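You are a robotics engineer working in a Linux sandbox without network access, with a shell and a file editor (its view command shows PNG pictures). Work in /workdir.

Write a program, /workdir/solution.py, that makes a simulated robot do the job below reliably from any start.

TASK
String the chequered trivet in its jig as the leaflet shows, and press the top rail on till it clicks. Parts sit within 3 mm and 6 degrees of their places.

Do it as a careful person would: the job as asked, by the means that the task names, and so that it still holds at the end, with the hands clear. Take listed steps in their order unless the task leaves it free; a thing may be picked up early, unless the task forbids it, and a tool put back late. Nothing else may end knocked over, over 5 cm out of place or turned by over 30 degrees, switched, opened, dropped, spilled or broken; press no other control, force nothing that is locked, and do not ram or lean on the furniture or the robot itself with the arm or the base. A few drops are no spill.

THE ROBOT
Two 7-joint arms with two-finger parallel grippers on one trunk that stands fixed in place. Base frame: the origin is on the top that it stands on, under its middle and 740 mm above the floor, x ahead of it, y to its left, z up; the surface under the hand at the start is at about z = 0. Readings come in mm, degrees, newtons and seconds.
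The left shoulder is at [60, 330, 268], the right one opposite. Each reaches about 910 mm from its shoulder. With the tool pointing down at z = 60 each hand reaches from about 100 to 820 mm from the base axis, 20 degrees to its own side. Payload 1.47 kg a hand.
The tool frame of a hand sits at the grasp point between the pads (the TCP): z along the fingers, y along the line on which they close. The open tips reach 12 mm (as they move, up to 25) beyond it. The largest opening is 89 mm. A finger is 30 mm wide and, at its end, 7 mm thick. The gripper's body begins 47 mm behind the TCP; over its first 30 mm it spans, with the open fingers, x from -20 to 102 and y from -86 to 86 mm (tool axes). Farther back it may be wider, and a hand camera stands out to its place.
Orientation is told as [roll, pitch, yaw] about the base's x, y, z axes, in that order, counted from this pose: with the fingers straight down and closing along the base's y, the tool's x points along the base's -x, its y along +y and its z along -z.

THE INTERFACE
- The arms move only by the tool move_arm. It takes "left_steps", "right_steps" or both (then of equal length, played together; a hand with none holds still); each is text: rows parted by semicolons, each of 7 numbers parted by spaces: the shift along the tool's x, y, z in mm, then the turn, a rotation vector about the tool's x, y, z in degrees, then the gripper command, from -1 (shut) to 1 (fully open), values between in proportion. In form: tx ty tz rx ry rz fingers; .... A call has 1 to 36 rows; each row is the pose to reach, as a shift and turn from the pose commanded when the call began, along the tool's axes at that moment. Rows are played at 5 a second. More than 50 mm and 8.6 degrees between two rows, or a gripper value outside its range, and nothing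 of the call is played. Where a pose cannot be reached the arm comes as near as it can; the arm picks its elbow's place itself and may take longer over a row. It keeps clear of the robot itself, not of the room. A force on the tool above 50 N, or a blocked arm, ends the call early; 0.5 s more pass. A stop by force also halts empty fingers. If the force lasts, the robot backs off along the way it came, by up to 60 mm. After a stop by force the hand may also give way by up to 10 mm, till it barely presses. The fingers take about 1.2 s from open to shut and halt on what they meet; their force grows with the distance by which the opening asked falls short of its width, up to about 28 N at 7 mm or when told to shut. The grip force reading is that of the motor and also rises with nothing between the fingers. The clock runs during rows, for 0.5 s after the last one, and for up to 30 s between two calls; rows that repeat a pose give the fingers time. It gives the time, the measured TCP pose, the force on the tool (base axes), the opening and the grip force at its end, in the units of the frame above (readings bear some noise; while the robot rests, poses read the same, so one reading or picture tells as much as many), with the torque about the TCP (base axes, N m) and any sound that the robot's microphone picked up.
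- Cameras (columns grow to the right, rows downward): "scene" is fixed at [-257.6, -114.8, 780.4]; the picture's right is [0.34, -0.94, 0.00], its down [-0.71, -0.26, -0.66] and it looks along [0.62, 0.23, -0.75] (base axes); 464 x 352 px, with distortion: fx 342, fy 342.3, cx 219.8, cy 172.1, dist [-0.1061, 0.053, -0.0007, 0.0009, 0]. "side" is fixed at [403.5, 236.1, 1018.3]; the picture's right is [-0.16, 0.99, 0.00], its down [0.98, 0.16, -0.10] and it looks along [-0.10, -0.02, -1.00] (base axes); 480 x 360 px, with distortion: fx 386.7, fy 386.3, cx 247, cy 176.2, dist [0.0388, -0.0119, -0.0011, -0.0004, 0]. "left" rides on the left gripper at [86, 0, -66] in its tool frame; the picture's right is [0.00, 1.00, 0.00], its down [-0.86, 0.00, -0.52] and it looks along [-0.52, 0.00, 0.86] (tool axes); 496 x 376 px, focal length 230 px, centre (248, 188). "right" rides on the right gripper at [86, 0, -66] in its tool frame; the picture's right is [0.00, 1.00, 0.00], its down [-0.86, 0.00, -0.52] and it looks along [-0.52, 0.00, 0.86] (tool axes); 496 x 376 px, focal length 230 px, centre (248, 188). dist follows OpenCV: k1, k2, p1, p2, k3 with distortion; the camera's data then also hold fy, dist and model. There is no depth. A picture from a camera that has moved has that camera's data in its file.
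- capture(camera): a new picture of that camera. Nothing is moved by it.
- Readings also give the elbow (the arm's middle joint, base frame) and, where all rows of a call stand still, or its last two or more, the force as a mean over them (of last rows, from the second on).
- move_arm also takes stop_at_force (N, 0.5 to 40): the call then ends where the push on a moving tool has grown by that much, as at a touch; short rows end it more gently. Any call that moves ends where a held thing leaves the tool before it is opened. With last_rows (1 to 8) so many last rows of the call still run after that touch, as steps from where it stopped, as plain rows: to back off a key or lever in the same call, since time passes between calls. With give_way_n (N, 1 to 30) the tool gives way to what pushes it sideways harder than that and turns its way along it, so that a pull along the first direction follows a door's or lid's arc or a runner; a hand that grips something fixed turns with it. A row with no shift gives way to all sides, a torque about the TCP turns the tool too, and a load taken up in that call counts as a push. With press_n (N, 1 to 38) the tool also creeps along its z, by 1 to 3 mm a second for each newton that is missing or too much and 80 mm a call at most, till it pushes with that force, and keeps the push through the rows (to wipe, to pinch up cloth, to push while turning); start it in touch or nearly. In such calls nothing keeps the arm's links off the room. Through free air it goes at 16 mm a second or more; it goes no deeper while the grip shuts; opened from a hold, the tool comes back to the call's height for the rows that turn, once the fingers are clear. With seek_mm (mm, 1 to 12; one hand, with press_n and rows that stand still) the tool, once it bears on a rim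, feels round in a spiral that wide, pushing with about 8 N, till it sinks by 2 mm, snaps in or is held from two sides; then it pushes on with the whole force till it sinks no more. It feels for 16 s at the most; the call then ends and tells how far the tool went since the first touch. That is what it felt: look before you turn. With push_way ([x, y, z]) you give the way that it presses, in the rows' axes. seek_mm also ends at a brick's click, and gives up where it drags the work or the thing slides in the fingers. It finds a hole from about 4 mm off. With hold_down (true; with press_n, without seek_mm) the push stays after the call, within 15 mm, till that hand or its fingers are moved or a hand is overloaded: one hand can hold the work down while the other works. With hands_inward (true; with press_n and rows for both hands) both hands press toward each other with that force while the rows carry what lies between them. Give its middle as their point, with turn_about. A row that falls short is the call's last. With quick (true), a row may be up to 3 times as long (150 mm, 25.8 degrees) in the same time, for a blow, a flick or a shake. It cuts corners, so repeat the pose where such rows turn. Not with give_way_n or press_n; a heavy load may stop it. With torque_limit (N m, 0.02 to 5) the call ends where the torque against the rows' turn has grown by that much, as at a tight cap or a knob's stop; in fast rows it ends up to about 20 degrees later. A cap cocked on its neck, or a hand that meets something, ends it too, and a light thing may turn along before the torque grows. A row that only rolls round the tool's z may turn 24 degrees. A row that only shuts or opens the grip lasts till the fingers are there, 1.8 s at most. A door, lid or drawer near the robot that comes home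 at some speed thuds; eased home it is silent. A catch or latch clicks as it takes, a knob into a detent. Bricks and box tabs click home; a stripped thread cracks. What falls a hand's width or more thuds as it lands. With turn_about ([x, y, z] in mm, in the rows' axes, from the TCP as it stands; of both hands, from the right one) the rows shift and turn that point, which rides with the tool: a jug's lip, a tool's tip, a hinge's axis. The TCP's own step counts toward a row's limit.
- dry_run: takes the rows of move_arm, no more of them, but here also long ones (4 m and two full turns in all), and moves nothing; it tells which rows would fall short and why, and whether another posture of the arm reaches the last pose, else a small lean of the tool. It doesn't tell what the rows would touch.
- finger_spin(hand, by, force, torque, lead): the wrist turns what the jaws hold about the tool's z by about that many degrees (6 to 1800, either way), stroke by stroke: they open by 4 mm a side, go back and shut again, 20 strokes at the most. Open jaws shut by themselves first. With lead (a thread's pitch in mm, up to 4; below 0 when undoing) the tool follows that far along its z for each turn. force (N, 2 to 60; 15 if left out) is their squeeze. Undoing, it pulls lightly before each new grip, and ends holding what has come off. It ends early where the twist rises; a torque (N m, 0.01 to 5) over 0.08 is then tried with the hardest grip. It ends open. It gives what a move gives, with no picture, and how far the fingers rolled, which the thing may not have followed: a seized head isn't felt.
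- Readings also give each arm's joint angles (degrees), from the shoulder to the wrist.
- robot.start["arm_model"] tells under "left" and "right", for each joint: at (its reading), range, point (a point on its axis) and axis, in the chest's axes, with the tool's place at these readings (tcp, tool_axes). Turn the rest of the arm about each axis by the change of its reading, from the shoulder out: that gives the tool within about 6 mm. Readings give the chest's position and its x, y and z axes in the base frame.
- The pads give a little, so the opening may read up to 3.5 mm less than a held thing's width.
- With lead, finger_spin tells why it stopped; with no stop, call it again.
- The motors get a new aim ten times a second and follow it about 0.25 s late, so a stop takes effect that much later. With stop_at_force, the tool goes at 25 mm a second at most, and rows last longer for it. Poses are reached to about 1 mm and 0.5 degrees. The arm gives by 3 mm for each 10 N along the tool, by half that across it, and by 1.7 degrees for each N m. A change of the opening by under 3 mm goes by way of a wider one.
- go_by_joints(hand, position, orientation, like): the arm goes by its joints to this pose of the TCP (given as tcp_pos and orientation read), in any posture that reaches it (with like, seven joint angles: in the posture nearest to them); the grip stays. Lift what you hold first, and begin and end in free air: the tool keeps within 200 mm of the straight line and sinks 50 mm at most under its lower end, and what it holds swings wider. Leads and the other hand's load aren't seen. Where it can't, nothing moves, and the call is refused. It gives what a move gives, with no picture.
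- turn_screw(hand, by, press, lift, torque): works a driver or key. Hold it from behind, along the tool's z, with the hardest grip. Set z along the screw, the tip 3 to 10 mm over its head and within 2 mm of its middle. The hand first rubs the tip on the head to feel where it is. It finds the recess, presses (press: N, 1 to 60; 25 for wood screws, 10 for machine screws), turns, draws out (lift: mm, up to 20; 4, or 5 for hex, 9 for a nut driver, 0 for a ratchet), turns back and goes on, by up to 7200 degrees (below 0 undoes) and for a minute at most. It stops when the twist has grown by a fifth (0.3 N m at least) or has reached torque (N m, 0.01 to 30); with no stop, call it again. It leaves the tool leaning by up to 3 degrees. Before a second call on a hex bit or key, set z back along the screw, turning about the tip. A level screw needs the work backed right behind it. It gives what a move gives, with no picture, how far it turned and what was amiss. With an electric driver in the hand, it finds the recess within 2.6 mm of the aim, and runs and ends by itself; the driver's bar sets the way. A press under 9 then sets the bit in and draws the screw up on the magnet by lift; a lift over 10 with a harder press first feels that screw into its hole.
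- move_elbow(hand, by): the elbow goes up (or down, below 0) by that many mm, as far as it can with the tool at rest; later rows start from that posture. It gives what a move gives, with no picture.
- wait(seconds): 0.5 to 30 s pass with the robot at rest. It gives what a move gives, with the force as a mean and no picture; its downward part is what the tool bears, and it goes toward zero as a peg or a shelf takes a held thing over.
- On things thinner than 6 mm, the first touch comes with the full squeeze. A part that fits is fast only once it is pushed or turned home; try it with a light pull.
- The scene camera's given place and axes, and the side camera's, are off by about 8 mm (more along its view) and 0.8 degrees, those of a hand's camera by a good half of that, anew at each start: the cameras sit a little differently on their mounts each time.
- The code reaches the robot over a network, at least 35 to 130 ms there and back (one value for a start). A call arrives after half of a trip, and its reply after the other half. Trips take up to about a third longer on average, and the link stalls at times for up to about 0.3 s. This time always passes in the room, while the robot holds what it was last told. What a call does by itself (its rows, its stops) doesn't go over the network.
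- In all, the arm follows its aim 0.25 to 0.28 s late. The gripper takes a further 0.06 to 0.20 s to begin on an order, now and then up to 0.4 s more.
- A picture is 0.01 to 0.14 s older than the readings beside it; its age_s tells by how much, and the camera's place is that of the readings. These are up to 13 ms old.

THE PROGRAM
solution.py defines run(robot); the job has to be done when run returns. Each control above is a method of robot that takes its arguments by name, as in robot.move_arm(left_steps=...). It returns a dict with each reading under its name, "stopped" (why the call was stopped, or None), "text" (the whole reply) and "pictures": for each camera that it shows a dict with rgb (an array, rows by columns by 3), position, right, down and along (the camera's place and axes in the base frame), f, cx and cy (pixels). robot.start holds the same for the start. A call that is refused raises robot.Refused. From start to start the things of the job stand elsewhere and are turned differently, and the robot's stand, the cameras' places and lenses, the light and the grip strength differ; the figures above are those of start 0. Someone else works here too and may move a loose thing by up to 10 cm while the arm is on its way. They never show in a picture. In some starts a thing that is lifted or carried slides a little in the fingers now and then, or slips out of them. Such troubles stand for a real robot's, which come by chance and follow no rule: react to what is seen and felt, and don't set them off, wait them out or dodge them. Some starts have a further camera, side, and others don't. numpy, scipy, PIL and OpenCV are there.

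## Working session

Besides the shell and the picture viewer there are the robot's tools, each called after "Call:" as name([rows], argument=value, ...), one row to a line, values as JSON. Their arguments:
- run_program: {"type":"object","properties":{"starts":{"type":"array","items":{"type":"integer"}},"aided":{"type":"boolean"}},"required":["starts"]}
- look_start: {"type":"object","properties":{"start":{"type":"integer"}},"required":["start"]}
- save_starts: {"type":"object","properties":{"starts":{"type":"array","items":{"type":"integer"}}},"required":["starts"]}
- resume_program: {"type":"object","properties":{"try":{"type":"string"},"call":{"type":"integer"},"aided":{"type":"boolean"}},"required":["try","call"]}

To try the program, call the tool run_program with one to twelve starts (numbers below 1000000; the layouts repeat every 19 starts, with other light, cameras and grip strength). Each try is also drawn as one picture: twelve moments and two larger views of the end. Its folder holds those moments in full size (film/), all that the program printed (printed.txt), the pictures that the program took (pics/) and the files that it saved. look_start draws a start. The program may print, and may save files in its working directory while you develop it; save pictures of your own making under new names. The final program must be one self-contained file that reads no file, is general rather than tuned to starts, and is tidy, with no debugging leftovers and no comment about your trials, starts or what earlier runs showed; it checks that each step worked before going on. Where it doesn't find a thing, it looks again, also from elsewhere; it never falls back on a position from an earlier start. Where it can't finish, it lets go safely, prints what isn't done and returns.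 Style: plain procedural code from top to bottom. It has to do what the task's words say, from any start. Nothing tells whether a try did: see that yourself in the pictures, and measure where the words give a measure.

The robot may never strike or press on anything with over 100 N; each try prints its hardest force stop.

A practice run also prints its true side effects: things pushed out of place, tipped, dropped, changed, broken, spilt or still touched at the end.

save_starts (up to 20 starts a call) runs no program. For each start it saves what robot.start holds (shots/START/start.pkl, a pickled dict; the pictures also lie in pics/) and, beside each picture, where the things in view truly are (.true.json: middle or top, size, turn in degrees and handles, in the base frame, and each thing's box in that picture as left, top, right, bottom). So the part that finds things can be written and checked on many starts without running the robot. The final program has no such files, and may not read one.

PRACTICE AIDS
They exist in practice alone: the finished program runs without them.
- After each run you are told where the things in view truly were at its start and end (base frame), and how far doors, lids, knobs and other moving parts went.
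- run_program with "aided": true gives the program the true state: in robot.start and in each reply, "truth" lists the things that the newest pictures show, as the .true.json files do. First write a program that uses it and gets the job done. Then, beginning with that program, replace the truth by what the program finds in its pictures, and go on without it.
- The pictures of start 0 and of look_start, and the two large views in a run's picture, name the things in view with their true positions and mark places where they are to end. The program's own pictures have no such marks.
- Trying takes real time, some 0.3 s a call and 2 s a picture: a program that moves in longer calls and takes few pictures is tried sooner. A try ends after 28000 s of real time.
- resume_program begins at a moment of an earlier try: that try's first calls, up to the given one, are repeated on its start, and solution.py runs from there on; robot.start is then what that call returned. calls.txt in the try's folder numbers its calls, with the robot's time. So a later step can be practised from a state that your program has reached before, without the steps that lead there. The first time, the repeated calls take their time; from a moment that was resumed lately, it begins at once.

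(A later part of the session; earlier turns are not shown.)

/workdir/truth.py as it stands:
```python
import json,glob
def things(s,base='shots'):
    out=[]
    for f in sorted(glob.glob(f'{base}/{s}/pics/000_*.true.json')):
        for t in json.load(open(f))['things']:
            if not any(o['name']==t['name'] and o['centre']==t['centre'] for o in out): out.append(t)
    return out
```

Call:
run_program(starts=[194,195,196,197,198,199,200,201,202,203])

```text
start 194: the program ran to its end; ended at 536 s after 371 calls; force stops 0; side effects: none; picture: runs/023_start194/film.png
truly, at the start (base frame, mm): rod rail middle [329.0, 171.0, 72.0], turned -112.0 degrees; large pale block middle [119.0, -76.0, 19.0], turned -114.0 degrees; large dark block middle [379.0, -259.0, 10.0], turned -65.0 degrees; large pale block middle [394.0, -74.0, 19.0], turned -38.0 degrees; large dark block middle [215.0, -97.0, 10.0], turned -153.0 degrees; large pale block middle [215.0, 75.0, 19.0], turned -162.0 degrees; large dark block middle [318.0, -244.0, 10.0], turned -175.0 degrees; large pale block middle [242.0, 150.0, 19.0], turned -103.0 degrees; large dark block middle [486.0, -323.0, 10.0], turned -42.0 degrees; large pale block middle [355.0, -71.0, 19.0], turned -164.0 degrees; large dark block middle [362.0, -342.0, 10.0], turned -84.0 degrees; large pale block middle [276.0, 313.0, 19.0], turned 67.0 degrees; large dark block middle [405.0, 9.0, 10.0], turned -17.0 degrees; top rail middle [328.0, -443.0, 10.0], turned -79.0 degrees; trivet leaflet middle [572.0, -22.0, 133.0], turned -91.0 degrees; rail holder middle [329.0, 171.0, 13.0], turned -112.0 degrees
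truly, at the end (base frame, mm): rod rail middle [280.0, -60.0, 68.0], turned -90.0 degrees; large pale block middle [279.0, -11.0, 52.0], turned -90.0 degrees; large dark block middle [280.0, -99.0, 100.0], turned -89.0 degrees; large pale block middle [280.0, -89.0, 52.0], turned 90.0 degrees; large dark block middle [281.0, -60.0, 43.0], turned -90.0 degrees; large pale block middle [279.0, -51.0, 91.0], turned 90.0 degrees; large dark block middle [280.0, -99.0, 81.0], turned -89.0 degrees; large pale block middle [279.0, -31.0, 52.0], turned -91.0 degrees; large dark block middle [279.0, -21.0, 81.0], turned 90.0 degrees; large pale block middle [281.0, -109.0, 52.0], turned -90.0 degrees; large dark block middle [279.0, -21.0, 100.0], turned -90.0 degrees; large pale block middle [279.0, -70.0, 91.0], turned 90.0 degrees; large dark block middle [280.0, -60.0, 62.0], turned -89.0 degrees; top rail middle [280.0, -60.0, 120.0], turned 90.0 degrees; axle middle [410.0, -835.0, 69.0], turned -90.0 degrees; axle middle [410.0, -880.0, 69.0], turned -90.0 degrees
The trivet is strung and the top rail has clicked.

start 195: the program ran to its end; ended at 480 s after 336 calls; force stops 0; side effects: none; picture: runs/023_start195/film.png
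truly, at the start (base frame, mm): rod rail middle [452.0, 157.0, 72.0], turned -87.0 degrees; large pale block middle [366.0, 131.0, 19.0], turned 32.0 degrees; large dark block middle [441.0, -361.0, 10.0], turned 6.0 degrees; large pale block middle [314.0, 216.0, 19.0], turned -16.0 degrees; large dark block middle [401.0, -43.0, 10.0], turned 73.0 degrees; large pale block middle [480.0, -45.0, 19.0], turned -73.0 degrees; large dark block middle [419.0, -125.0, 10.0], turned -12.0 degrees; large pale block middle [211.0, -173.0, 19.0], turned 79.0 degrees; large dark block middle [270.0, -288.0, 10.0], turned 5.0 degrees; large pale block middle [467.0, -2.0, 19.0], turned -50.0 degrees; large dark block middle [147.0, -144.0, 10.0], turned -173.0 degrees; large pale block middle [334.0, 289.0, 19.0], turned -157.0 degrees; large dark block middle [212.0, -51.0, 10.0], turned -179.0 degrees; top rail middle [388.0, -317.0, 10.0], turned -176.0 degrees; rail holder middle [452.0, 157.0, 13.0], turned -87.0 degrees; trivet leaflet middle [622.0, -39.0, 133.0], turned -90.0 degrees
truly, at the end (base frame, mm): rod rail middle [330.0, -60.0, 68.0], turned -90.0 degrees; large pale block middle [330.0, -31.0, 52.0], turned 90.0 degrees; large dark block middle [330.0, -99.0, 100.0], turned 91.0 degrees; large pale block middle [330.0, -70.0, 91.0], turned -90.0 degrees; large dark block middle [330.0, -60.0, 43.0], turned 90.0 degrees; large pale block middle [331.0, -12.0, 52.0], turned -90.0 degrees; large dark block middle [330.0, -60.0, 62.0], turned -90.0 degrees; large pale block middle [330.0, -89.0, 52.0], turned 90.0 degrees; large dark block middle [330.0, -20.0, 100.0], turned 90.0 degrees; large pale block middle [330.0, -108.0, 52.0], turned -90.0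 degrees; large dark block middle [330.0, -99.0, 81.0], turned -89.0 degrees; large pale block middle [330.0, -51.0, 91.0], turned 90.0 degrees; large dark block middle [330.0, -22.0, 81.0], turned 90.0 degrees; top rail middle [330.0, -60.0, 120.0], turned -90.0 degrees; axle middle [460.0, -835.0, 69.0], turned -90.0 degrees; ribbed roller middle [350.0, -845.0, 25.0], turned -90.0 degrees
Trying again, as the part is no longer where it was seen.
The trivet is strung and the top rail has clicked.

start 196: the program ran to its end; ended at 551 s after 374 calls; force stops 0; side effects: none; picture: runs/023_start196/film.png
truly, at the start (base frame, mm): rod rail middle [386.0, 269.0, 72.0], turned -108.0 degrees; large pale block middle [474.0, 395.0, 19.0], turned -38.0 degrees; large dark block middle [416.0, 71.0, 10.0], turned -39.0 degrees; large pale block middle [248.0, 278.0, 19.0], turned 101.0 degrees; large dark block middle [463.0, 13.0, 10.0], turned 8.0 degrees; large pale block middle [241.0, 172.0, 19.0], turned -145.0 degrees; large dark block middle [280.0, -255.0, 10.0], turned 103.0 degrees; large pale block middle [199.0, 20.0, 19.0], turned 12.0 degrees; large dark block middle [248.0, 67.0, 10.0], turned -131.0 degrees; large pale block middle [208.0, 339.0, 19.0], turned -37.0 degrees; large dark block middle [339.0, -169.0, 10.0], turned 97.0 degrees; large pale block middle [426.0, 395.0, 19.0], turned -138.0 degrees; large dark block middle [470.0, -62.0, 10.0], turned 145.0 degrees; top rail middle [147.0, -190.0, 10.0], turned 8.0 degrees; trivet leaflet middle [607.0, 50.0, 133.0], turned -89.0 degrees; rail holder middle [386.0, 269.0, 13.0], turned -108.0 degrees
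truly, at the end (base frame, mm): rod rail middle [330.0, 40.0, 68.0], turned -90.0 degrees; large pale block middle [330.0, 30.0, 91.0], turned -90.0 degrees; large dark block middle [331.0, 39.0, 62.0], turned -90.0 degrees; large pale block middle [330.0, 88.0, 52.0], turned 90.0 degrees; large dark block middle [329.0, 0.0, 81.0], turned 90.0 degrees; large pale block middle [329.0, 10.0, 52.0], turned -90.0 degrees; large dark block middle [330.0, 79.0, 100.0], turned 90.0 degrees; large pale block middle [330.0, -9.0, 52.0], turned 90.0 degrees; large dark block middle [331.0, 39.0, 43.0], turned -90.0 degrees; large pale block middle [330.0, 69.0, 52.0], turned -90.0 degrees; large dark block middle [330.0, 79.0, 81.0], turned 90.0 degrees; large pale block middle [330.0, 49.0, 91.0], turned 90.0 degrees; large dark block middle [329.0, 0.0, 100.0], turned 90.0 degrees; top rail middle [330.0, 40.0, 120.0], turned 90.0 degrees; axle middle [460.0, -735.0, 69.0], turned -90.0 degrees; axle middle [460.0, -780.0, 69.0], turned -90.0 degrees
The trivet is strung and the top rail has clicked.

start 197: the program ran to its end; ended at 623 s after 436 calls; force stops 0; side effects: none; picture: runs/023_start197/film.png
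truly, at the start (base frame, mm): rod rail middle [400.0, 210.0, 72.0], turned -90.0 degrees; large pale block middle [222.0, 166.0, 19.0], turned 177.0 degrees; large dark block middle [182.0, -289.0, 10.0], turned -40.0 degrees; large pale block middle [202.0, -20.0, 19.0], turned -97.0 degrees; large dark block middle [274.0, -285.0, 10.0], turned 81.0 degrees; large pale block middle [344.0, 279.0, 19.0], turned 88.0 degrees; large dark block middle [211.0, -196.0, 10.0], turned 10.0 degrees; large pale block middle [392.0, 32.0, 19.0], turned 85.0 degrees; large dark block middle [191.0, 95.0, 10.0], turned -156.0 degrees; large pale block middle [362.0, 82.0, 19.0], turned 154.0 degrees; large dark block middle [307.0, 165.0, 10.0], turned -173.0 degrees; large pale block middle [105.0, 199.0, 19.0], turned 72.0 degrees; large dark block middle [44.0, -179.0, 10.0], turned 72.0 degrees; top rail middle [338.0, -365.0, 10.0], turned -175.0 degrees; trivet leaflet middle [545.0, 57.0, 133.0], turned -88.0 degrees; rail holder middle [400.0, 210.0, 13.0], turned -90.0 degrees
truly, at the end (base frame, mm): rod rail middle [280.0, -10.0, 68.0], turned 90.0 degrees; large pale block middle [281.0, 20.0, 52.0], turned -91.0 degrees; large dark block middle [281.0, 29.0, 81.0], turned 90.0 degrees; large pale block middle [279.0, -59.0, 52.0], turned -90.0 degrees; large dark block middle [280.0, -49.0, 100.0], turned 90.0 degrees; large pale block middle [280.0, 0.0, 91.0], turned 90.0 degrees; large dark block middle [279.0, -49.0, 81.0], turned 90.0 degrees; large pale block middle [279.0, -39.0, 52.0], turned 90.0 degrees; large dark block middle [280.0, -10.0, 43.0], turned -90.0 degrees; large pale block middle [281.0, 39.0, 52.0], turned 90.0 degrees; large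 dark block middle [280.0, -11.0, 62.0], turned -90.0 degrees; large pale block middle [280.0, -20.0, 91.0], turned 90.0 degrees; large dark block middle [281.0, 29.0, 100.0], turned 90.0 degrees; top rail middle [280.0, -10.0, 120.0], turned -90.0 degrees; axle middle [410.0, -785.0, 69.0], turned -90.0 degrees; axle middle [410.0, -830.0, 69.0], turned -90.0 degrees
The trivet is strung and the top rail has clicked.

start 198: the program ran to its end; ended at 611 s after 452 calls; force stops 0; side effects: none; picture: runs/023_start198/film.png
truly, at the start (base frame, mm): rod rail middle [412.0, 165.0, 72.0], turned -89.0 degrees; large pale block middle [337.0, 131.0, 19.0], turned -34.0 degrees; large dark block middle [411.0, -174.0, 10.0], turned 116.0 degrees; large pale block middle [73.0, 148.0, 19.0], turned -67.0 degrees; large dark block middle [377.0, -324.0, 10.0], turned -17.0 degrees; large pale block middle [199.0, 169.0, 19.0], turned 107.0 degrees; large dark block middle [383.0, -51.0, 10.0], turned 64.0 degrees; large pale block middle [145.0, 91.0, 19.0], turned 87.0 degrees; large dark block middle [138.0, -1.0, 10.0], turned 120.0 degrees; large pale block middle [81.0, 201.0, 19.0], turned 61.0 degrees; large dark block middle [191.0, 43.0, 10.0], turned -60.0 degrees; large pale block middle [182.0, 264.0, 19.0], turned 78.0 degrees; large dark block middle [358.0, -180.0, 10.0], turned -55.0 degrees; top rail middle [162.0, -259.0, 10.0], turned 119.0 degrees; trivet leaflet middle [564.0, -42.0, 133.0], turned -90.0 degrees; rail holder middle [412.0, 165.0, 13.0], turned -89.0 degrees
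truly, at the end (base frame, mm): rod rail middle [280.0, -10.0, 68.0], turned -90.0 degrees; large pale block middle [281.0, -59.0, 52.0], turned -90.0 degrees; large dark block middle [280.0, -49.0, 100.0], turned 91.0 degrees; large pale block middle [279.0, 19.0, 52.0], turned -90.0 degrees; large dark block middle [280.0, 29.0, 100.0], turned 89.0 degrees; large pale block middle [280.0, 38.0, 52.0], turned 90.0 degrees; large dark block middle [280.0, -50.0, 81.0], turned 91.0 degrees; large pale block middle [280.0, -40.0, 52.0], turned 90.0 degrees; large dark block middle [279.0, -10.0, 62.0], turned 90.0 degrees; large pale block middle [281.0, -20.0, 91.0], turned 90.0 degrees; large dark block middle [280.0, -10.0, 43.0], turned -90.0 degrees; large pale block middle [280.0, -1.0, 91.0], turned 90.0 degrees; large dark block middle [280.0, 29.0, 81.0], turned -91.0 degrees; top rail middle [280.0, -10.0, 120.0], turned 90.0 degrees; axle middle [410.0, -785.0, 69.0], turned -90.0 degrees; axle middle [410.0, -830.0, 69.0], turned -90.0 degrees
Trying again, as the part is no longer where it was seen.
The trivet is strung and the top rail has clicked.

start 199: the program ran to its end; ended at 581 s after 417 calls; force stops 0; side effects: none; picture: runs/023_start199/film.png
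truly, at the start (base frame, mm): rod rail middle [333.0, 140.0, 72.0], turned -106.0 degrees; large pale block middle [57.0, 60.0, 19.0], turned -58.0 degrees; large dark block middle [428.0, -123.0, 10.0], turned 12.0 degrees; large pale block middle [176.0, 58.0, 19.0], turned -14.0 degrees; large dark block middle [170.0, -267.0, 10.0], turned 172.0 degrees; large pale block middle [149.0, -34.0, 19.0], turned -19.0 degrees; large dark block middle [407.0, -25.0, 10.0], turned 101.0 degrees; large pale block middle [217.0, 210.0, 19.0], turned -66.0 degrees; large dark block middle [154.0, -189.0, 10.0], turned 164.0 degrees; large pale block middle [180.0, 18.0, 19.0], turned -59.0 degrees; large dark block middle [218.0, -378.0, 10.0], turned 49.0 degrees; large pale block middle [254.0, 145.0, 19.0], turned -72.0 degrees; large dark block middle [315.0, -434.0, 10.0], turned -145.0 degrees; top rail middle [373.0, -229.0, 10.0], turned 103.0 degrees; trivet leaflet middle [569.0, -60.0, 133.0], turned -90.0 degrees; rail holder middle [333.0, 140.0, 13.0], turned -106.0 degrees
truly, at the end (base frame, mm): rod rail middle [280.0, -60.0, 68.0], turned -90.0 degrees; large pale block middle [280.0, -69.0, 91.0], turned -91.0 degrees; large dark block middle [280.0, -59.0, 62.0], turned 90.0 degrees; large pale block middle [281.0, -11.0, 52.0], turned -90.0 degrees; large dark block middle [280.0, -98.0, 81.0], turned 90.0 degrees; large pale block middle [280.0, -88.0, 52.0], turned 91.0 degrees; large dark block middle [280.0, -59.0, 43.0], turned 90.0 degrees; large pale block middle [280.0, -49.0, 91.0], turned 90.0 degrees; large dark block middle [280.0, -98.0, 100.0], turned 90.0 degrees; large pale block middle [280.0, -108.0, 52.0], turned -90.0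 degrees; large dark block middle [281.0, -20.0, 81.0], turned 90.0 degrees; large pale block middle [281.0, -30.0, 52.0], turned -90.0 degrees; large dark block middle [281.0, -20.0, 100.0], turned -90.0 degrees; top rail middle [280.0, -60.0, 120.0], turned 90.0 degrees; axle middle [410.0, -835.0, 69.0], turned -90.0 degrees; axle middle [410.0, -880.0, 69.0], turned -90.0 degrees
The trivet is strung and the top rail has clicked.

start 200: the program ran to its end; ended at 191 s after 116 calls; force stops 0; side effects: none; picture: runs/023_start200/film.png
truly, at the start (base frame, mm): rod rail middle [435.0, 220.0, 72.0], turned -81.0 degrees; large pale block middle [433.0, 44.0, 19.0], turned -167.0 degrees; large dark block middle [478.0, -46.0, 10.0], turned 72.0 degrees; large pale block middle [257.0, 259.0, 19.0], turned -102.0 degrees; large dark block middle [159.0, -22.0, 10.0], turned 179.0 degrees; large pale block middle [433.0, 472.0, 19.0], turned 127.0 degrees; large dark block middle [170.0, -181.0, 10.0], turned 152.0 degrees; large pale block middle [411.0, 108.0, 19.0], turned -61.0 degrees; large dark block middle [197.0, 23.0, 10.0], turned 80.0 degrees; large pale block middle [192.0, 84.0, 19.0], turned -71.0 degrees; large dark block middle [259.0, -65.0, 10.0], turned -128.0 degrees; large pale block middle [236.0, 1.0, 19.0], turned -72.0 degrees; large dark block middle [337.0, -201.0, 10.0], turned -173.0 degrees; top rail middle [255.0, -318.0, 10.0], turned 144.0 degrees; rail holder middle [435.0, 220.0, 13.0], turned -81.0 degrees; trivet leaflet middle [606.0, 11.0, 133.0], turned -89.0 degrees
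truly, at the end (base frame, mm): rod rail middle [435.0, 220.0, 72.0], turned -81.0 degrees; large pale block middle [433.0, 44.0, 19.0], turned -167.0 degrees; large dark block middle [478.0, -46.0, 10.0], turned 72.0 degrees; large pale block middle [257.0, 259.0, 19.0], turned -102.0 degrees; large dark block middle [159.0, -22.0, 10.0], turned 179.0 degrees; large pale block middle [433.0, 472.0, 19.0], turned 127.0 degrees; large dark block middle [170.0, -181.0, 10.0], turned 152.0 degrees; large pale block middle [411.0, 108.0, 19.0], turned -61.0 degrees; large dark block middle [197.0, 23.0, 10.0], turned 80.0 degrees; large pale block middle [192.0, 84.0, 19.0], turned -71.0 degrees; large dark block middle [259.0, -65.0, 10.0], turned -128.0 degrees; large pale block middle [236.0, 1.0, 19.0], turned -72.0 degrees; large dark block middle [337.0, -201.0, 10.0], turned -173.0 degrees; top rail middle [255.0, -318.0, 10.0], turned 144.0 degrees; axle holder middle [460.0, -780.0, 18.0], turned -90.0 degrees
Not done: no rod rail part could be picked up. 0 of 14 parts are fitted.

start 201: the program ran to its end; ended at 528 s after 351 calls; force stops 0; side effects: none; picture: runs/023_start201/film.png
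truly, at the start (base frame, mm): rod rail middle [434.0, 197.0, 72.0], turned -88.0 degrees; large pale block middle [316.0, 248.0, 19.0], turned 136.0 degrees; large dark block middle [338.0, -382.0, 10.0], turned -36.0 degrees; large pale block middle [221.0, 63.0, 19.0], turned 87.0 degrees; large dark block middle [223.0, -243.0, 10.0], turned -46.0 degrees; large pale block middle [170.0, 220.0, 19.0], turned 15.0 degrees; large dark block middle [265.0, -139.0, 10.0], turned -167.0 degrees; large pale block middle [210.0, -24.0, 19.0], turned -61.0 degrees; large dark block middle [373.0, -197.0, 10.0], turned -71.0 degrees; large pale block middle [371.0, 199.0, 19.0], turned 21.0 degrees; large dark block middle [476.0, -104.0, 10.0], turned 111.0 degrees; large pale block middle [268.0, 146.0, 19.0], turned -120.0 degrees; large dark block middle [315.0, -313.0, 10.0], turned 175.0 degrees; top rail middle [439.0, 47.0, 10.0], turned 57.0 degrees; rail holder middle [434.0, 197.0, 13.0], turned -88.0 degrees; trivet leaflet middle [619.0, -10.0, 133.0], turned -90.0 degrees
truly, at the end (base frame, mm): rod rail middle [330.0, -10.0, 68.0], turned 90.0 degrees; large pale block middle [330.0, -19.0, 91.0], turned 90.0 degrees; large dark block middle [330.0, 29.0, 81.0], turned 91.0 degrees; large pale block middle [330.0, -39.0, 52.0], turned 90.0 degrees; large dark block middle [330.0, -48.0, 81.0], turned -89.0 degrees; large pale block middle [331.0, 0.0, 91.0], turned 90.0 degrees; large dark block middle [331.0, -9.0, 62.0], turned 90.0 degrees; large pale block middle [330.0, -59.0, 52.0], turned -90.0 degrees; large dark block middle [330.0, -10.0, 43.0], turned -90.0 degrees; large pale block middle [330.0, 20.0, 52.0], turned -89.0 degrees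; large dark block middle [330.0, 30.0, 100.0], turned 91.0 degrees; large pale block middle [330.0, 39.0, 52.0], turned -89.0 degrees; large dark block middle [330.0, -49.0, 100.0], turned -89.0 degrees; top rail middle [330.0, -10.0, 120.0], turned 90.0 degrees; axle middle [460.0, -785.0, 69.0], turned -90.0 degrees; axle middle [460.0, -830.0, 69.0], turned -90.0 degrees
Trying again, as the part is no longer where it was seen.
The trivet is strung and the top rail has clicked.

start 202: the program ran to its end; ended at 610 s after 405 calls; force stops 0; side effects: none; picture: runs/023_start202/film.png
truly, at the start (base frame, mm): rod rail middle [324.0, 574.0, 72.0], turned -105.0 degrees; large pale block middle [234.0, 458.0, 19.0], turned -87.0 degrees; large dark block middle [396.0, 155.0, 10.0], turned -51.0 degrees; large pale block middle [209.0, 326.0, 19.0], turned -9.0 degrees; large dark block middle [173.0, 282.0, 10.0], turned 126.0 degrees; large pale block middle [407.0, 342.0, 19.0], turned -93.0 degrees; large dark block middle [86.0, 146.0, 10.0], turned 14.0 degrees; large pale block middle [405.0, 468.0, 19.0], turned -169.0 degrees; large dark block middle [476.0, 160.0, 10.0], turned 159.0 degrees; large pale block middle [136.0, 616.0, 19.0], turned -74.0 degrees; large dark block middle [475.0, 389.0, 10.0], turned -150.0 degrees; large pale block middle [417.0, 632.0, 19.0], turned 10.0 degrees; large dark block middle [429.0, 233.0, 10.0], turned 120.0 degrees; top rail middle [276.0, 177.0, 10.0], turned -77.0 degrees; rail holder middle [324.0, 574.0, 13.0], turned -105.0 degrees; trivet leaflet middle [619.0, 340.0, 133.0], turned -90.0 degrees
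truly, at the end (base frame, mm): rod rail middle [330.0, 340.0, 68.0], turned -90.0 degrees; large pale block middle [330.0, 370.0, 52.0], turned 89.0 degrees; large dark block middle [331.0, 302.0, 100.0], turned -90.0 degrees; large dark block middle [331.0, 301.0, 81.0], turned 90.0 degrees; large pale block middle [331.0, 292.0, 52.0], turned -90.0 degrees; large dark block middle [330.0, 380.0, 100.0], turned 90.0 degrees; large pale block middle [330.0, 389.0, 52.0], turned -90.0 degrees; large dark block middle [330.0, 379.0, 81.0], turned -90.0 degrees; large pale block middle [330.0, 350.0, 91.0], turned -90.0 degrees; large dark block middle [331.0, 340.0, 43.0], turned -90.0 degrees; large pale block middle [330.0, 331.0, 91.0], turned -90.0 degrees; large dark block middle [331.0, 341.0, 62.0], turned 90.0 degrees; top rail middle [330.0, 340.0, 120.0], turned -90.0 degrees; axle middle [460.0, -435.0, 69.0], turned -90.0 degrees; axle middle [460.0, -480.0, 69.0], turned -90.0 degrees; axle middle [460.0, -525.0, 69.0], turned -90.0 degrees
The trivet is strung and the top rail has clicked.

start 203: the program ran to its end; ended at 312 s after 194 calls; force stops 0; side effects: none; picture: runs/023_start203/film.png
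truly, at the start (base frame, mm): rod rail middle [419.0, 248.0, 72.0], turned -97.0 degrees; large pale block middle [417.0, 45.0, 19.0], turned -121.0 degrees; large dark block middle [292.0, -280.0, 10.0], turned 32.0 degrees; large pale block middle [268.0, 141.0, 19.0], turned 20.0 degrees; large dark block middle [432.0, -111.0, 10.0], turned 56.0 degrees; large pale block middle [432.0, 394.0, 19.0], turned -78.0 degrees; large dark block middle [340.0, -76.0, 10.0], turned -24.0 degrees; large pale block middle [222.0, 240.0, 19.0], turned -45.0 degrees; large dark block middle [376.0, -18.0, 10.0], turned -118.0 degrees; large pale block middle [198.0, 292.0, 19.0], turned -140.0 degrees; large dark block middle [331.0, -186.0, 10.0], turned 94.0 degrees; large pale block middle [161.0, 52.0, 19.0], turned -84.0 degrees; large dark block middle [507.0, -276.0, 10.0], turned 6.0 degrees; top rail middle [168.0, -221.0, 10.0], turned 44.0 degrees; trivet leaflet middle [569.0, -10.0, 133.0], turned -90.0 degrees; rail holder middle [419.0, 248.0, 13.0], turned -97.0 degrees
truly, at the end (base frame, mm): rod rail middle [323.0, 39.0, 32.0], turned 116.0 degrees; large pale block middle [435.0, 28.0, 6.0], turned -133.0 degrees; large dark block middle [292.0, -280.0, 10.0], turned 32.0 degrees; large pale block middle [265.0, 142.0, 19.0], turned 18.0 degrees; large dark block middle [432.0, -111.0, 10.0], turned 56.0 degrees; large pale block middle [432.0, 394.0, 19.0], turned -78.0 degrees; large dark block middle [340.0, -76.0, 10.0], turned -24.0 degrees; large pale block middle [222.0, 240.0, 19.0], turned -45.0 degrees; large dark block middle [380.0, -27.0, 10.0], turned -144.0 degrees; large pale block middle [198.0, 292.0, 19.0], turned -140.0 degrees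; large dark block middle [331.0, -186.0, 10.0], turned 94.0 degrees; large pale block middle [161.0, 52.0, 19.0], turned -84.0 degrees; large dark block middle [507.0, -276.0, 10.0], turned 6.0 degrees; top rail middle [168.0, -221.0, 10.0], turned 44.0 degrees; axle middle [410.0, -785.0, 69.0], turned -90.0 degrees; axle middle [410.0, -830.0, 69.0], turned -90.0 degrees
Trying again, as the part slipped out of the fingers.
Not done: no rod rail part that can be picked up was found. 0 of 14 parts are fitted.
```

```bash
cd /workdir && grep -v '^[0-9]* *#' runs/023_start200/out.txt | cut -c1-230 | head -50; echo; sed -n 1,200p runs/023_start203/out.txt | awk '/>> do_step/{n++} n>=1' | cut -c1-200 | head -40
```

```text
0 << find_leaflet (.,.,.,.) = ([514.0 9.0 270.0],1.0)
0 >> look_at [328.0 -214.0 7.0] 430 (right) 110.00
0 >> park left
13 >> look_at [328.0 36.0 7.0] 250 (right) 135.00
16 >> look_at [328.0 36.0 7.0] 250 (right) 50.00
20 >> look_at [328.0 36.0 7.0] 250 (right) -50.00
24 >> look_at [328.0 36.0 7.0] 250 (right) -135.00
28 >> look_at [328.0 286.0 7.0] 430 (left) -110.00
28 >> park right
37 >> look_at [328.0 36.0 7.0] 250 (left) -135.00
40 >> look_at [328.0 36.0 7.0] 250 (left) -50.00
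44 >> look_at [328.0 36.0 7.0] 250 (left) 50.00
49 >> look_at [328.0 36.0 7.0] 250 (left) 135.00
53 << adjust_cameras (8) = ({left:[7.0 -7.8 -5.1 -0.0 0.2 -0.2],right:[-1.8 -1.9 -5.9 -0.1 0.0 0.2]},0.29)
53 << adjust_cameras (8) = ({left:[7.0 -7.8 -5.1 -0.0 0.2 -0.2],right:[-1.8 -1.9 -5.9 -0.1 0.0 0.2]},0.29)
53 << find_leaflet (10) = ([511.2 10.4 270.9],0.95)
53 << survey = None
53 jig <jig [329.6 40.5 7.0] y90 h14 m0.00 d0 t0> 89.93737095574387 leaflet [511.2 10.4 270.9] holder <holder [-80.8 -236.5 9.0] y90 h18 m0.01 d0 t0>
53 parts <top rail [254.8 -317.8 9.7] y144 h19 m0.98 d688 t0> <pale [256.8 260.2 19.5] y80 h39 m0.94 d911 t0> <dark [166.4 -184.4 6.0] y152 h12 m0.83 d1378 t0> <dark [257.6 -65.4 9.7] y52 h19 m0.84 d619 t0> <dark [336.2 -201.4 9.7
53 >> do_step <rod rail 0.0 14.0>
53 << choose_part rod rail = <rod rail [-80.8 -236.5 72.0] y90 h108 m0.00 d0 t0>
53 << plan_fitting <rod rail [-80.8 -236.5 72.0] y90 h108 m0.00 d0 t0> <rod rail 0.0 14.0> = None
53 >> look_at [-80.8 -236.5 72.0] 250
53 >> park left
89 << look_closely . <rod rail [-80.8 -236.5 72.0] y90 h108 m0.00 d0 t1> = None
89 << choose_part rod rail = <rod rail [-80.8 -236.5 72.0] y90 h108 m0.00 d0 t1>
89 >> look_at [-80.8 -236.5 72.0] 250
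89 >> park right
108 << look_closely . <rod rail [-80.8 -236.5 72.0] y90 h108 m0.00 d0 t2> = None
108 << choose_part rod rail = <rod rail [-80.8 -236.5 72.0] y90 h108 m0.00 d0 t2>
108 >> look_at [-80.8 -236.5 72.0] 250
108 >> park right
124 << look_closely . <rod rail [-80.8 -236.5 72.0] y90 h108 m0.00 d0 t3> = None
124 << choose_part rod rail = <rod rail [-84.7 -247.8 72.0] y90 h108 m0.00 d0 t3>
124 >> look_at [-84.7 -247.8 72.0] 250
124 >> park right
148 << look_closely . <rod rail [-84.7 -247.8 72.0] y90 h108 m0.00 d0 t4> = None
148 << choose_part rod rail = <rod rail [-84.7 -247.8 72.0] y90 h108 m0.00 d0 t4>
148 >> look_at [-84.7 -247.8 72.0] 250
148 >> park right
168 << look_closely . <rod rail [-84.7 -247.8 72.0] y90 h108 m0.00 d0 t5> = None
168 << choose_part rod rail = <rod rail [-84.7 -247.8 72.0] y90 h108 m0.00 d0 t5>
168 >> look_at [-84.7 -247.8 72.0] 250
168 >> park right
184 << look_closely . <rod rail [-84.7 -247.8 72.0] y90 h108 m0.00 d0 t6> = None
184 << choose_part rod rail = <rod rail [-84.6 -264.1 72.0] y90 h108 m0.00 d0 t6>
184 >> look_at [-84.6 -264.1 72.0] 250
184 >> park right
191 << choose_part rod rail = <rod rail [-84.6 -264.1 72.0] y90 h108 m0.00 d0 t6>
191 >> look_at [-84.6 -264.1 72.0] 250

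58 >> do_step <rod rail 0.0 14.0>
58 << choose_part rod rail = <rod rail [417.8 247.7 72.0] y83 h108 m0.00 d0 t0>
58 >> park right
58   #43 dry every row is in reach
73   #44 mv r 8 [332.4, -247.6, 253.8] [0.1, 9.6, 88.5] F [-0.2, -0.3, -0.8] gap 24.0 J [3, -37, 17, 144, 1, 75, 108]   
75   #45 mv r 8 [425.3, -540.8, 332.7] [0.1, 0.0, 60.1] F [-0.6, 0.3, 0.7] gap 24.0 J [-18, -11, -11, 112, -2, 80, 92]   
75   #46 dry every row is in reach
75   #47 dry every row is in reach
75 << plan_fitting <rod rail [417.8 247.7 72.0] y83 h108 m0.00 d0 t0> <rod rail 0.0 14.0> = <plan left yaw 263 gap 24.0>
78   #48 mv l 8 [416.7, 246.1, 173.8] [0.0, 0.0, -96.5] F [-0.1, -0.2, -0.1] gap 24.2 J [1, -16, 12, 143, 4, 53, 93]   
78   #49 capture {'camera': 'left'}
78 << look_closely . <rod rail [417.8 247.7 72.0] y83 h108 m0.00 d0 t1> = <rod rail [418.3 248.8 72.0] y83 h108 m0.00 d0 t1>
78 >> grip left <rod rail [418.3 248.8 72.0] y83 h108 m0.00 d0 t1> [418.3 248.8 86.0 0.0 0.0 263.4] 24.00 3
80   #50 mv l 1 [418.2, 248.4, 174.7] [0.0, 0.0, -96.5] F [0.9, -0.4, -0.9] gap 24.2 J [1, -16, 11, 142, 4, 53, 93]   
81   #51 mv l 1 [417.6, 249.4, 166.4] [0.0, 0.0, -96.5] F [-0.3, -0.2, -0.1] gap 24.2 J [1, -16, 11, 143, 4, 52, 93]   
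81   #52 capture {'camera': 'left'}
85   #53 mv l 17 [417.7, 248.5, 86.0] [-0.1, 0.0, -96.6] F [-0.7, 0.3, 0.3] gap 24.2 J [0, -5, 12, 149, 2, 36, 95] 8  
86   #54 mv l 1 [419.0, 248.7, 86.0] [0.0, 0.0, -96.6] F [0.2, -0.1, 0.0] gap 2.6 J [0, -5, 12, 149, 2, 36, 95]   
88   #55 mv l 4 [418.4, 248.4, 131.4] [0.0, 0.0, -96.6] F [-0.3, 0.0, 0.2] gap 3.3 J [1, -11, 12, 146, 3, 45, 94]   
91   #56 mv l 13 [347.6, 115.0, 131.2] [-0.3, 0.2, 172.8] F [1.4, 1.0, 4.9] gap 2.7 J [22, -13, 15, 148, 4, 45, 26]   
94   #57 mv l 12 [293.6, 15.2, 129.5] [0.0, -0.2, 107.0] F [0.4, 0.3, 0.8] gap 0.0 J [34, -7, 19, 141, 3, 45, -22]  STOP stopped in row 11 (left hand): the held thing left the tool; the commanded pose
94 >> recover
95   #58 mv l 1 [294.1, 15.5, 129.6] [0.0, -0.1, 107.1] F [0.4, -0.3, 0.0] gap 23.9 J [34, -7, 19, 141, 3, 45, -22]   
95   #59 dry every row is in reach
96   #60 mv l 3 [293.1, 15.7, 176.6] [-0.1, -0.1, 107.1] F [0.2, 0.3, 0.8] gap 23.9 J [34, -12, 18, 138, 4, 54, -23]   
96 >> inspect [293.6 15.2 129.5] 300 (<jig [280.2 -9.8 7.0] y90 h14 m0.00 d0 t0>)
96 >> look_at [293.6 15.2 0.0] 300
96   #61 dry every row is in reach
98   #62 mv l 4 [286.8, 77.6, 209.7] [-0.3, 20.0, 96.4] F [1.1, -0.6, 0.9] gap 23.9 J [40, -36, 2, 157, 20, 46, -55]   
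98   #63 capture {'camera': 'left'}
98 << find_strays . <jig [280.2 -9.8 7.0] y90 h14 m0.00 d0 t0> = ()
98 >> inspect [280.2 -9.8 0.0] 400 (<jig [280.2 -9.8 7.0] y90 h14 m0.00 d0 t0>) None
98 >> look_at [280.2 -9.8 0.0] 400
98   #64 dry every row is in reach
101   #65 mv l 3 [277.5, 55.1, 309.6] [-0.3, 20.0, 92.9] F [0.0, -0.2, 0.1] gap 23.9 J [40, -38, 3, 142, 17, 62, -51]   
101   #66 capture {'camera': 'left'}
101 << find_strays . <jig [280.2 -9.8 7.0] y90 h14 m0.00 d0 t0> = ()
101 >> inspect [279.5 -309.8 0.0] 400 (<jig [280.2 -9.8 7.0] y90 h14 m0.00 d0 t0>) None
101 >> look_at [279.5 -309.8 0.0] 400
101   #67 dry every row is in reach
```

View /workdir/runs/023_start203/film.png

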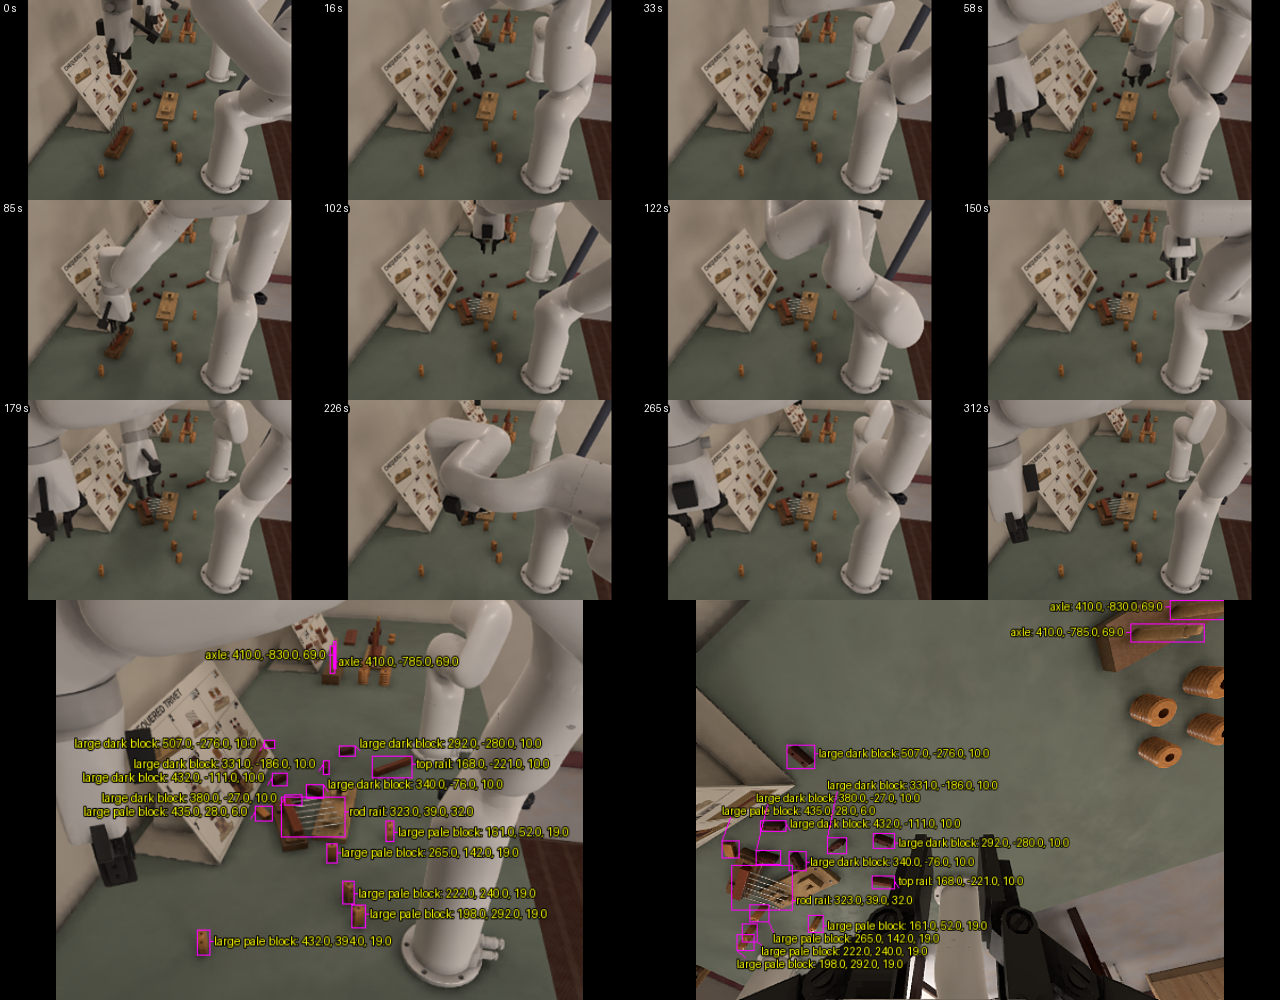

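```bash
cd /workdir && ls runs/023_start203/pics | head -30; ls runs/023_start203/film; cat dev/mont.py; for f in runs/023_start*/out.txt; do echo $f; grep -A7 '>> grip [a-z]* <rod rail' $f | tail -3 | cut -c1-140; done
```

```text
000_left.json
000_left.png
000_right.json
000_right.png
000_scene.json
000_scene.png
000_side.json
000_side.png
009_left.json
009_left.png
012_left.json
012_left.png
016_left.json
016_left.png
021_left.json
021_left.png
026_left.json
026_left.png
035_right.json
035_right.png
039_right.json
039_right.png
042_right.json
042_right.png
047_right.json
047_right.png
052_right.json
052_right.png
061_left.json
061_left.png
00_0s.png
01_16s.png
02_33s.png
03_58s.png
04_85s.png
05_102s.png
06_122s.png
07_150s.png
08_179s.png
09_226s.png
10_265s.png
11_312s.png
import sys,cv2,numpy as np,os
def mont(files,out,scale=1.5,cols=2,rot=False,gamma=1.0,crop=None):
    ims=[]
    for f in files:
        im=cv2.imread(f) if isinstance(f,str) else f
        if crop: im=im[crop[1]:crop[3],crop[0]:crop[2]]
        if rot: im=im[::-1,::-1]
        im=cv2.resize(im,None,fx=scale,fy=scale,interpolation=cv2.INTER_CUBIC)
        if gamma!=1: im=(255*(im/255.)**gamma).astype(np.uint8)
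        im=im.copy()
        if isinstance(f,str): cv2.putText(im,os.path.basename(f),(4,14),0,.45,(0,255,255),1)
        ims.append(im)
    h=max(i.shape[0] for i in ims);w=max(i.shape[1] for i in ims)
    ims=[cv2.copyMakeBorder(i,0,h-i.shape[0],0,w-i.shape[1],0) for i in ims]
    while len(ims)%cols: ims.append(np.zeros_like(ims[0]))
    cv2.imwrite(out,np.vstack([np.hstack(ims[i:i+cols]) for i in range(0,len(ims),cols)]))
if __name__=='__main__':
    import argparse
    a=argparse.ArgumentParser();a.add_argument('files',nargs='+');a.add_argument('-o',default='/workdir/v/m.png');a.add_argument('-s',type=float,default=1.5);a.add_argument('-c',type=int,default=2);a.add_argument('-r',action='store_true');a.add_argument('-g',type=float,default=1);a.add_argument('--crop',type=int,nargs=4)
    x=a.parse_args();mont(x.files,x.o,x.s,x.c,x.r,x.g,x.crop)
runs/023_start194/out.txt
78   #51 mv r 17 [329.4, 171.9, 86.1] [0.1, -0.1, -111.8] F [-0.4, 0.4, 0.6] gap 24.4 J [45, 30, 20, 103, -13, 50, 2] 8  
80   #52 mv r 1 [329.4, 171.8, 86.0] [0.1, -0.1, -111.8] F [0.1, 0.2, -0.7] gap 3.0 J [45, 30, 20, 103, -13, 50, 2]   
81   #53 mv r 4 [330.5, 171.0, 131.5] [0.1, 0.0, -111.8] F [-0.5, 0.1, -1.0] gap 3.0 J [44, 26, 21, 101, -11, 55, 1]   
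runs/023_start195/out.txt
85   #53 mv l 1 [452.0, 157.8, 85.1] [-0.2, -0.2, 92.9] F [-0.2, -0.1, 0.4] gap 2.8 J [19, 6, 5, 137, -1, 38, -62]   
86   #54 mv l 4 [451.2, 157.2, 128.6] [0.0, 0.0, 92.9] F [0.7, 0.0, -0.6] gap 2.8 J [19, 0, 5, 134, 0, 45, -63]   
88   #55 mv l 6 [329.8, -61.8, 128.2] [-0.1, 0.2, 89.5] F [-0.2, -0.1, -0.5] gap 2.8 J [36, 9, 20, 124, -4, 47, -32]   
runs/023_start196/out.txt
73   #48 mv l 1 [385.6, 269.1, 85.4] [-0.1, -0.1, 72.4] F [0.7, -0.2, 0.4] gap 2.9 J [39, -13, -30, 156, -11, 36, -89]   
75   #49 mv l 4 [385.0, 269.7, 129.6] [-0.1, -0.1, 72.4] F [-0.8, 0.6, -0.1] gap 2.9 J [37, -21, -27, 153, -13, 46, -87]   
78   #50 mv l 6 [329.2, 38.6, 130.1] [-0.1, 0.1, 90.0] F [-0.1, -0.6, -0.5] gap 2.9 J [51, -6, -3, 141, -1, 45, -42]   
runs/023_start197/out.txt
90   #56 mv l 17 [402.0, 209.0, 85.2] [0.0, 0.1, -90.3] F [-0.3, 0.2, 0.5] gap 23.8 J [-124, 7, 143, 150, -7, 36, 115] 8  
91   #57 mv l 1 [401.9, 209.1, 85.1] [0.0, 0.1, -90.3] F [0.0, -0.4, 0.2] gap 3.0 J [-124, 7, 143, 150, -7, 36, 115]   
92   #58 mv l 4 [399.9, 209.5, 128.6] [0.0, 0.1, -90.3] F [0.3, -0.3, -0.6] gap 3.0 J [-128, 14, 148, 148, -11, 45, 118]   
runs/023_start198/out.txt
76   #50 mv r 1 [412.4, 163.9, 85.5] [0.0, -0.1, -88.8] F [1.1, 0.1, -0.1] gap 2.9 J [14, 50, 55, 89, -45, 64, -11]   
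77   #51 mv r 4 [412.2, 164.3, 129.1] [0.0, -0.1, -88.8] F [0.3, -0.2, -0.6] gap 2.9 J [14, 47, 57, 88, -41, 69, -13]   
79   #52 mv r 6 [279.5, -11.1, 128.4] [0.1, -0.1, -90.0] F [0.3, -1.1, -0.3] gap 2.9 J [-48, 26, 106, 141, -33, 52, -9]   
runs/023_start199/out.txt
78   #50 mv r 1 [332.5, 140.8, 85.7] [0.0, 0.3, -105.9] F [-0.4, 0.2, 0.1] gap 2.6 J [33, 27, 29, 110, -18, 47, -2]   
79   #51 mv r 4 [332.5, 140.4, 129.1] [-0.1, -0.1, -105.9] F [0.2, -0.1, -0.5] gap 2.6 J [32, 23, 31, 107, -14, 54, -4]   
81   #52 mv r 5 [278.5, -60.1, 128.7] [0.0, -0.2, -89.9] F [0.1, -0.2, -1.5] gap 2.6 J [22, -17, 29, 150, 11, 46, -48]   
runs/023_start200/out.txt
runs/023_start201/out.txt
85   #51 mv l 1 [434.4, 197.0, 85.6] [-0.1, -0.2, -87.7] F [0.9, -0.4, 0.0] gap 2.8 J [9, 0, 10, 143, 0, 37, 112]   
86   #52 mv l 4 [435.0, 197.2, 129.7] [-0.1, -0.2, -87.7] F [-0.3, 0.2, -0.5] gap 2.8 J [9, -5, 10, 140, 2, 45, 110]   
90   #53 mv l 14 [381.0, 90.0, 129.5] [0.0, 0.1, 177.7] F [-0.4, 0.1, -0.9] gap 2.8 J [22, -5, 15, 140, 2, 45, 33]   
runs/023_start202/out.txt
83   #52 mv l 1 [324.3, 573.8, 86.9] [-0.1, 0.0, -104.7] F [0.0, -0.1, 0.4] gap 2.5 J [-80, -8, 38, 150, 8, 36, 26]   
85   #53 mv l 4 [324.5, 573.1, 130.6] [-0.1, -0.1, -104.6] F [0.4, 0.0, -0.9] gap 2.5 J [-78, -15, 35, 148, 12, 46, 23]   
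87   #54 mv l 6 [330.1, 340.6, 129.4] [0.1, -0.1, -90.1] F [0.0, -0.4, 0.2] gap 2.5 J [-50, -47, 49, 161, 40, 61, 56]   
runs/023_start203/out.txt
86   #54 mv l 1 [419.0, 248.7, 86.0] [0.0, 0.0, -96.6] F [0.2, -0.1, 0.0] gap 2.6 J [0, -5, 12, 149, 2, 36, 95]   
88   #55 mv l 4 [418.4, 248.4, 131.4] [0.0, 0.0, -96.6] F [-0.3, 0.0, 0.2] gap 3.3 J [1, -11, 12, 146, 3, 45, 94]   
91   #56 mv l 13 [347.6, 115.0, 131.2] [-0.3, 0.2, 172.8] F [1.4, 1.0, 4.9] gap 2.7 J [22, -13, 15, 148, 4, 45, 26]   
```

```bash
cd /workdir && ls runs/023_start203/pics/*.png | sed -n 14,24p; P=runs/023_start203/pics; python dev/mont.py $(ls $P/*.png | sed -n 15,18p) -s 1.5 -c 2 -g 0.7; sed -n 50,66p runs/023_start203/calls.txt | cut -c1-260
```

```text
runs/023_start203/pics/052_right.png
runs/023_start203/pics/061_left.png
runs/023_start203/pics/064_left.png
runs/023_start203/pics/078_left.png
runs/023_start203/pics/081_left.png
runs/023_start203/pics/085_left.png
runs/023_start203/pics/091_left.png
runs/023_start203/pics/099_left.png
runs/023_start203/pics/105_left.png
runs/023_start203/pics/116_left.png
runs/023_start203/pics/120_left.png
50 80.2 s move_arm
51 81.0 s move_arm
52 81.1 s capture
53 85.1 s move_arm
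54 86.5 s move_arm
55 87.9 s move_arm
56 91.1 s move_arm
57 93.9 s move_arm
58 95.1 s move_arm
59 95.2 s dry_run
60 96.4 s move_arm
61 96.5 s dry_run
62 98.0 s move_arm
63 98.1 s capture
64 99.6 s dry_run
65 101.0 s move_arm
66 101.1 s capture
```

View /workdir/v/m.png

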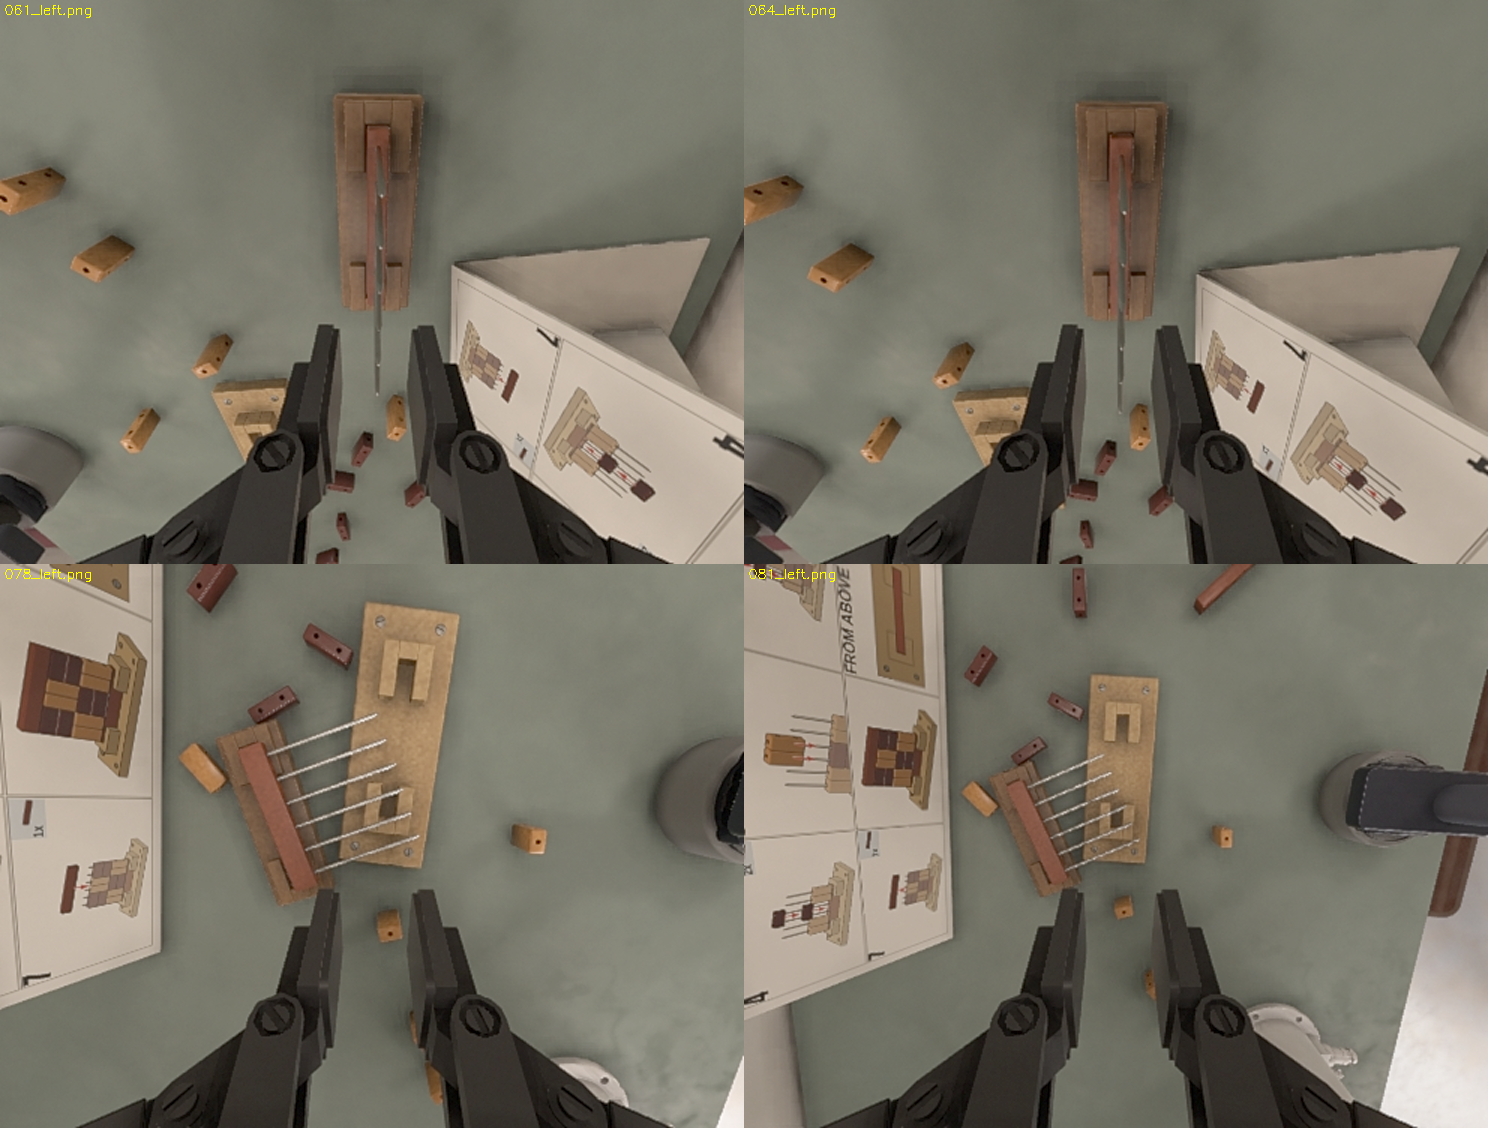

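```bash
cd /workdir && cat dev/lib.py; cat runs/023_start200/pics/009*.json | head -40; ls runs/023_start200/pics/*.png | head -16; nproc
```

```text
import sys,glob,types,pickle,numpy as np,cv2
sys.path[:0]=['/workdir','/workdir/dev']
from mont import mont
from truth import things
S=types.ModuleType('S')
exec(compile(''.join(open(f).read() for f in sorted(glob.glob('/workdir/src/*.py'))),'solution','exec'),S.__dict__)
np.set_printoptions(precision=2,suppress=True,linewidth=200)
def draw(im,view,pts,col=(0,255,0),s=1):
    h=cv2.convexHull(np.clip(S.project(view,pts),-3000,3000).astype(np.float32))
    cv2.polylines(im,[np.round(((h+.5)*s-.5)*16).astype(np.int32)],True,col,1,cv2.LINE_AA,4)
def bgr(p,s=1):
    im=p['rgb']
    if 'dist' in p:
        im=cv2.undistort(im,np.array([[p['f'],0,p['cx']],[0,p['fy'],p['cy']],[0,0,1]]),np.array(p['dist']))
    return cv2.resize(im[...,::-1],None,fx=s,fy=s,interpolation=cv2.INTER_CUBIC)
SHOTS=sorted(int(d.split('/')[-1]) for d in glob.glob('/workdir/shots/*'))
runs/023_start200/pics/000_left.png
runs/023_start200/pics/000_right.png
runs/023_start200/pics/000_scene.png
runs/023_start200/pics/000_side.png
runs/023_start200/pics/010_right.png
runs/023_start200/pics/013_right.png
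runs/023_start200/pics/017_right.png
runs/023_start200/pics/021_right.png
runs/023_start200/pics/025_right.png
runs/023_start200/pics/034_left.png
runs/023_start200/pics/037_left.png
runs/023_start200/pics/041_left.png
runs/023_start200/pics/045_left.png
runs/023_start200/pics/049_left.png
runs/023_start200/pics/079_right.png
runs/023_start200/pics/091_right.png
2cat: 'runs/023_start200/pics/009*.json': No such file or directory
```

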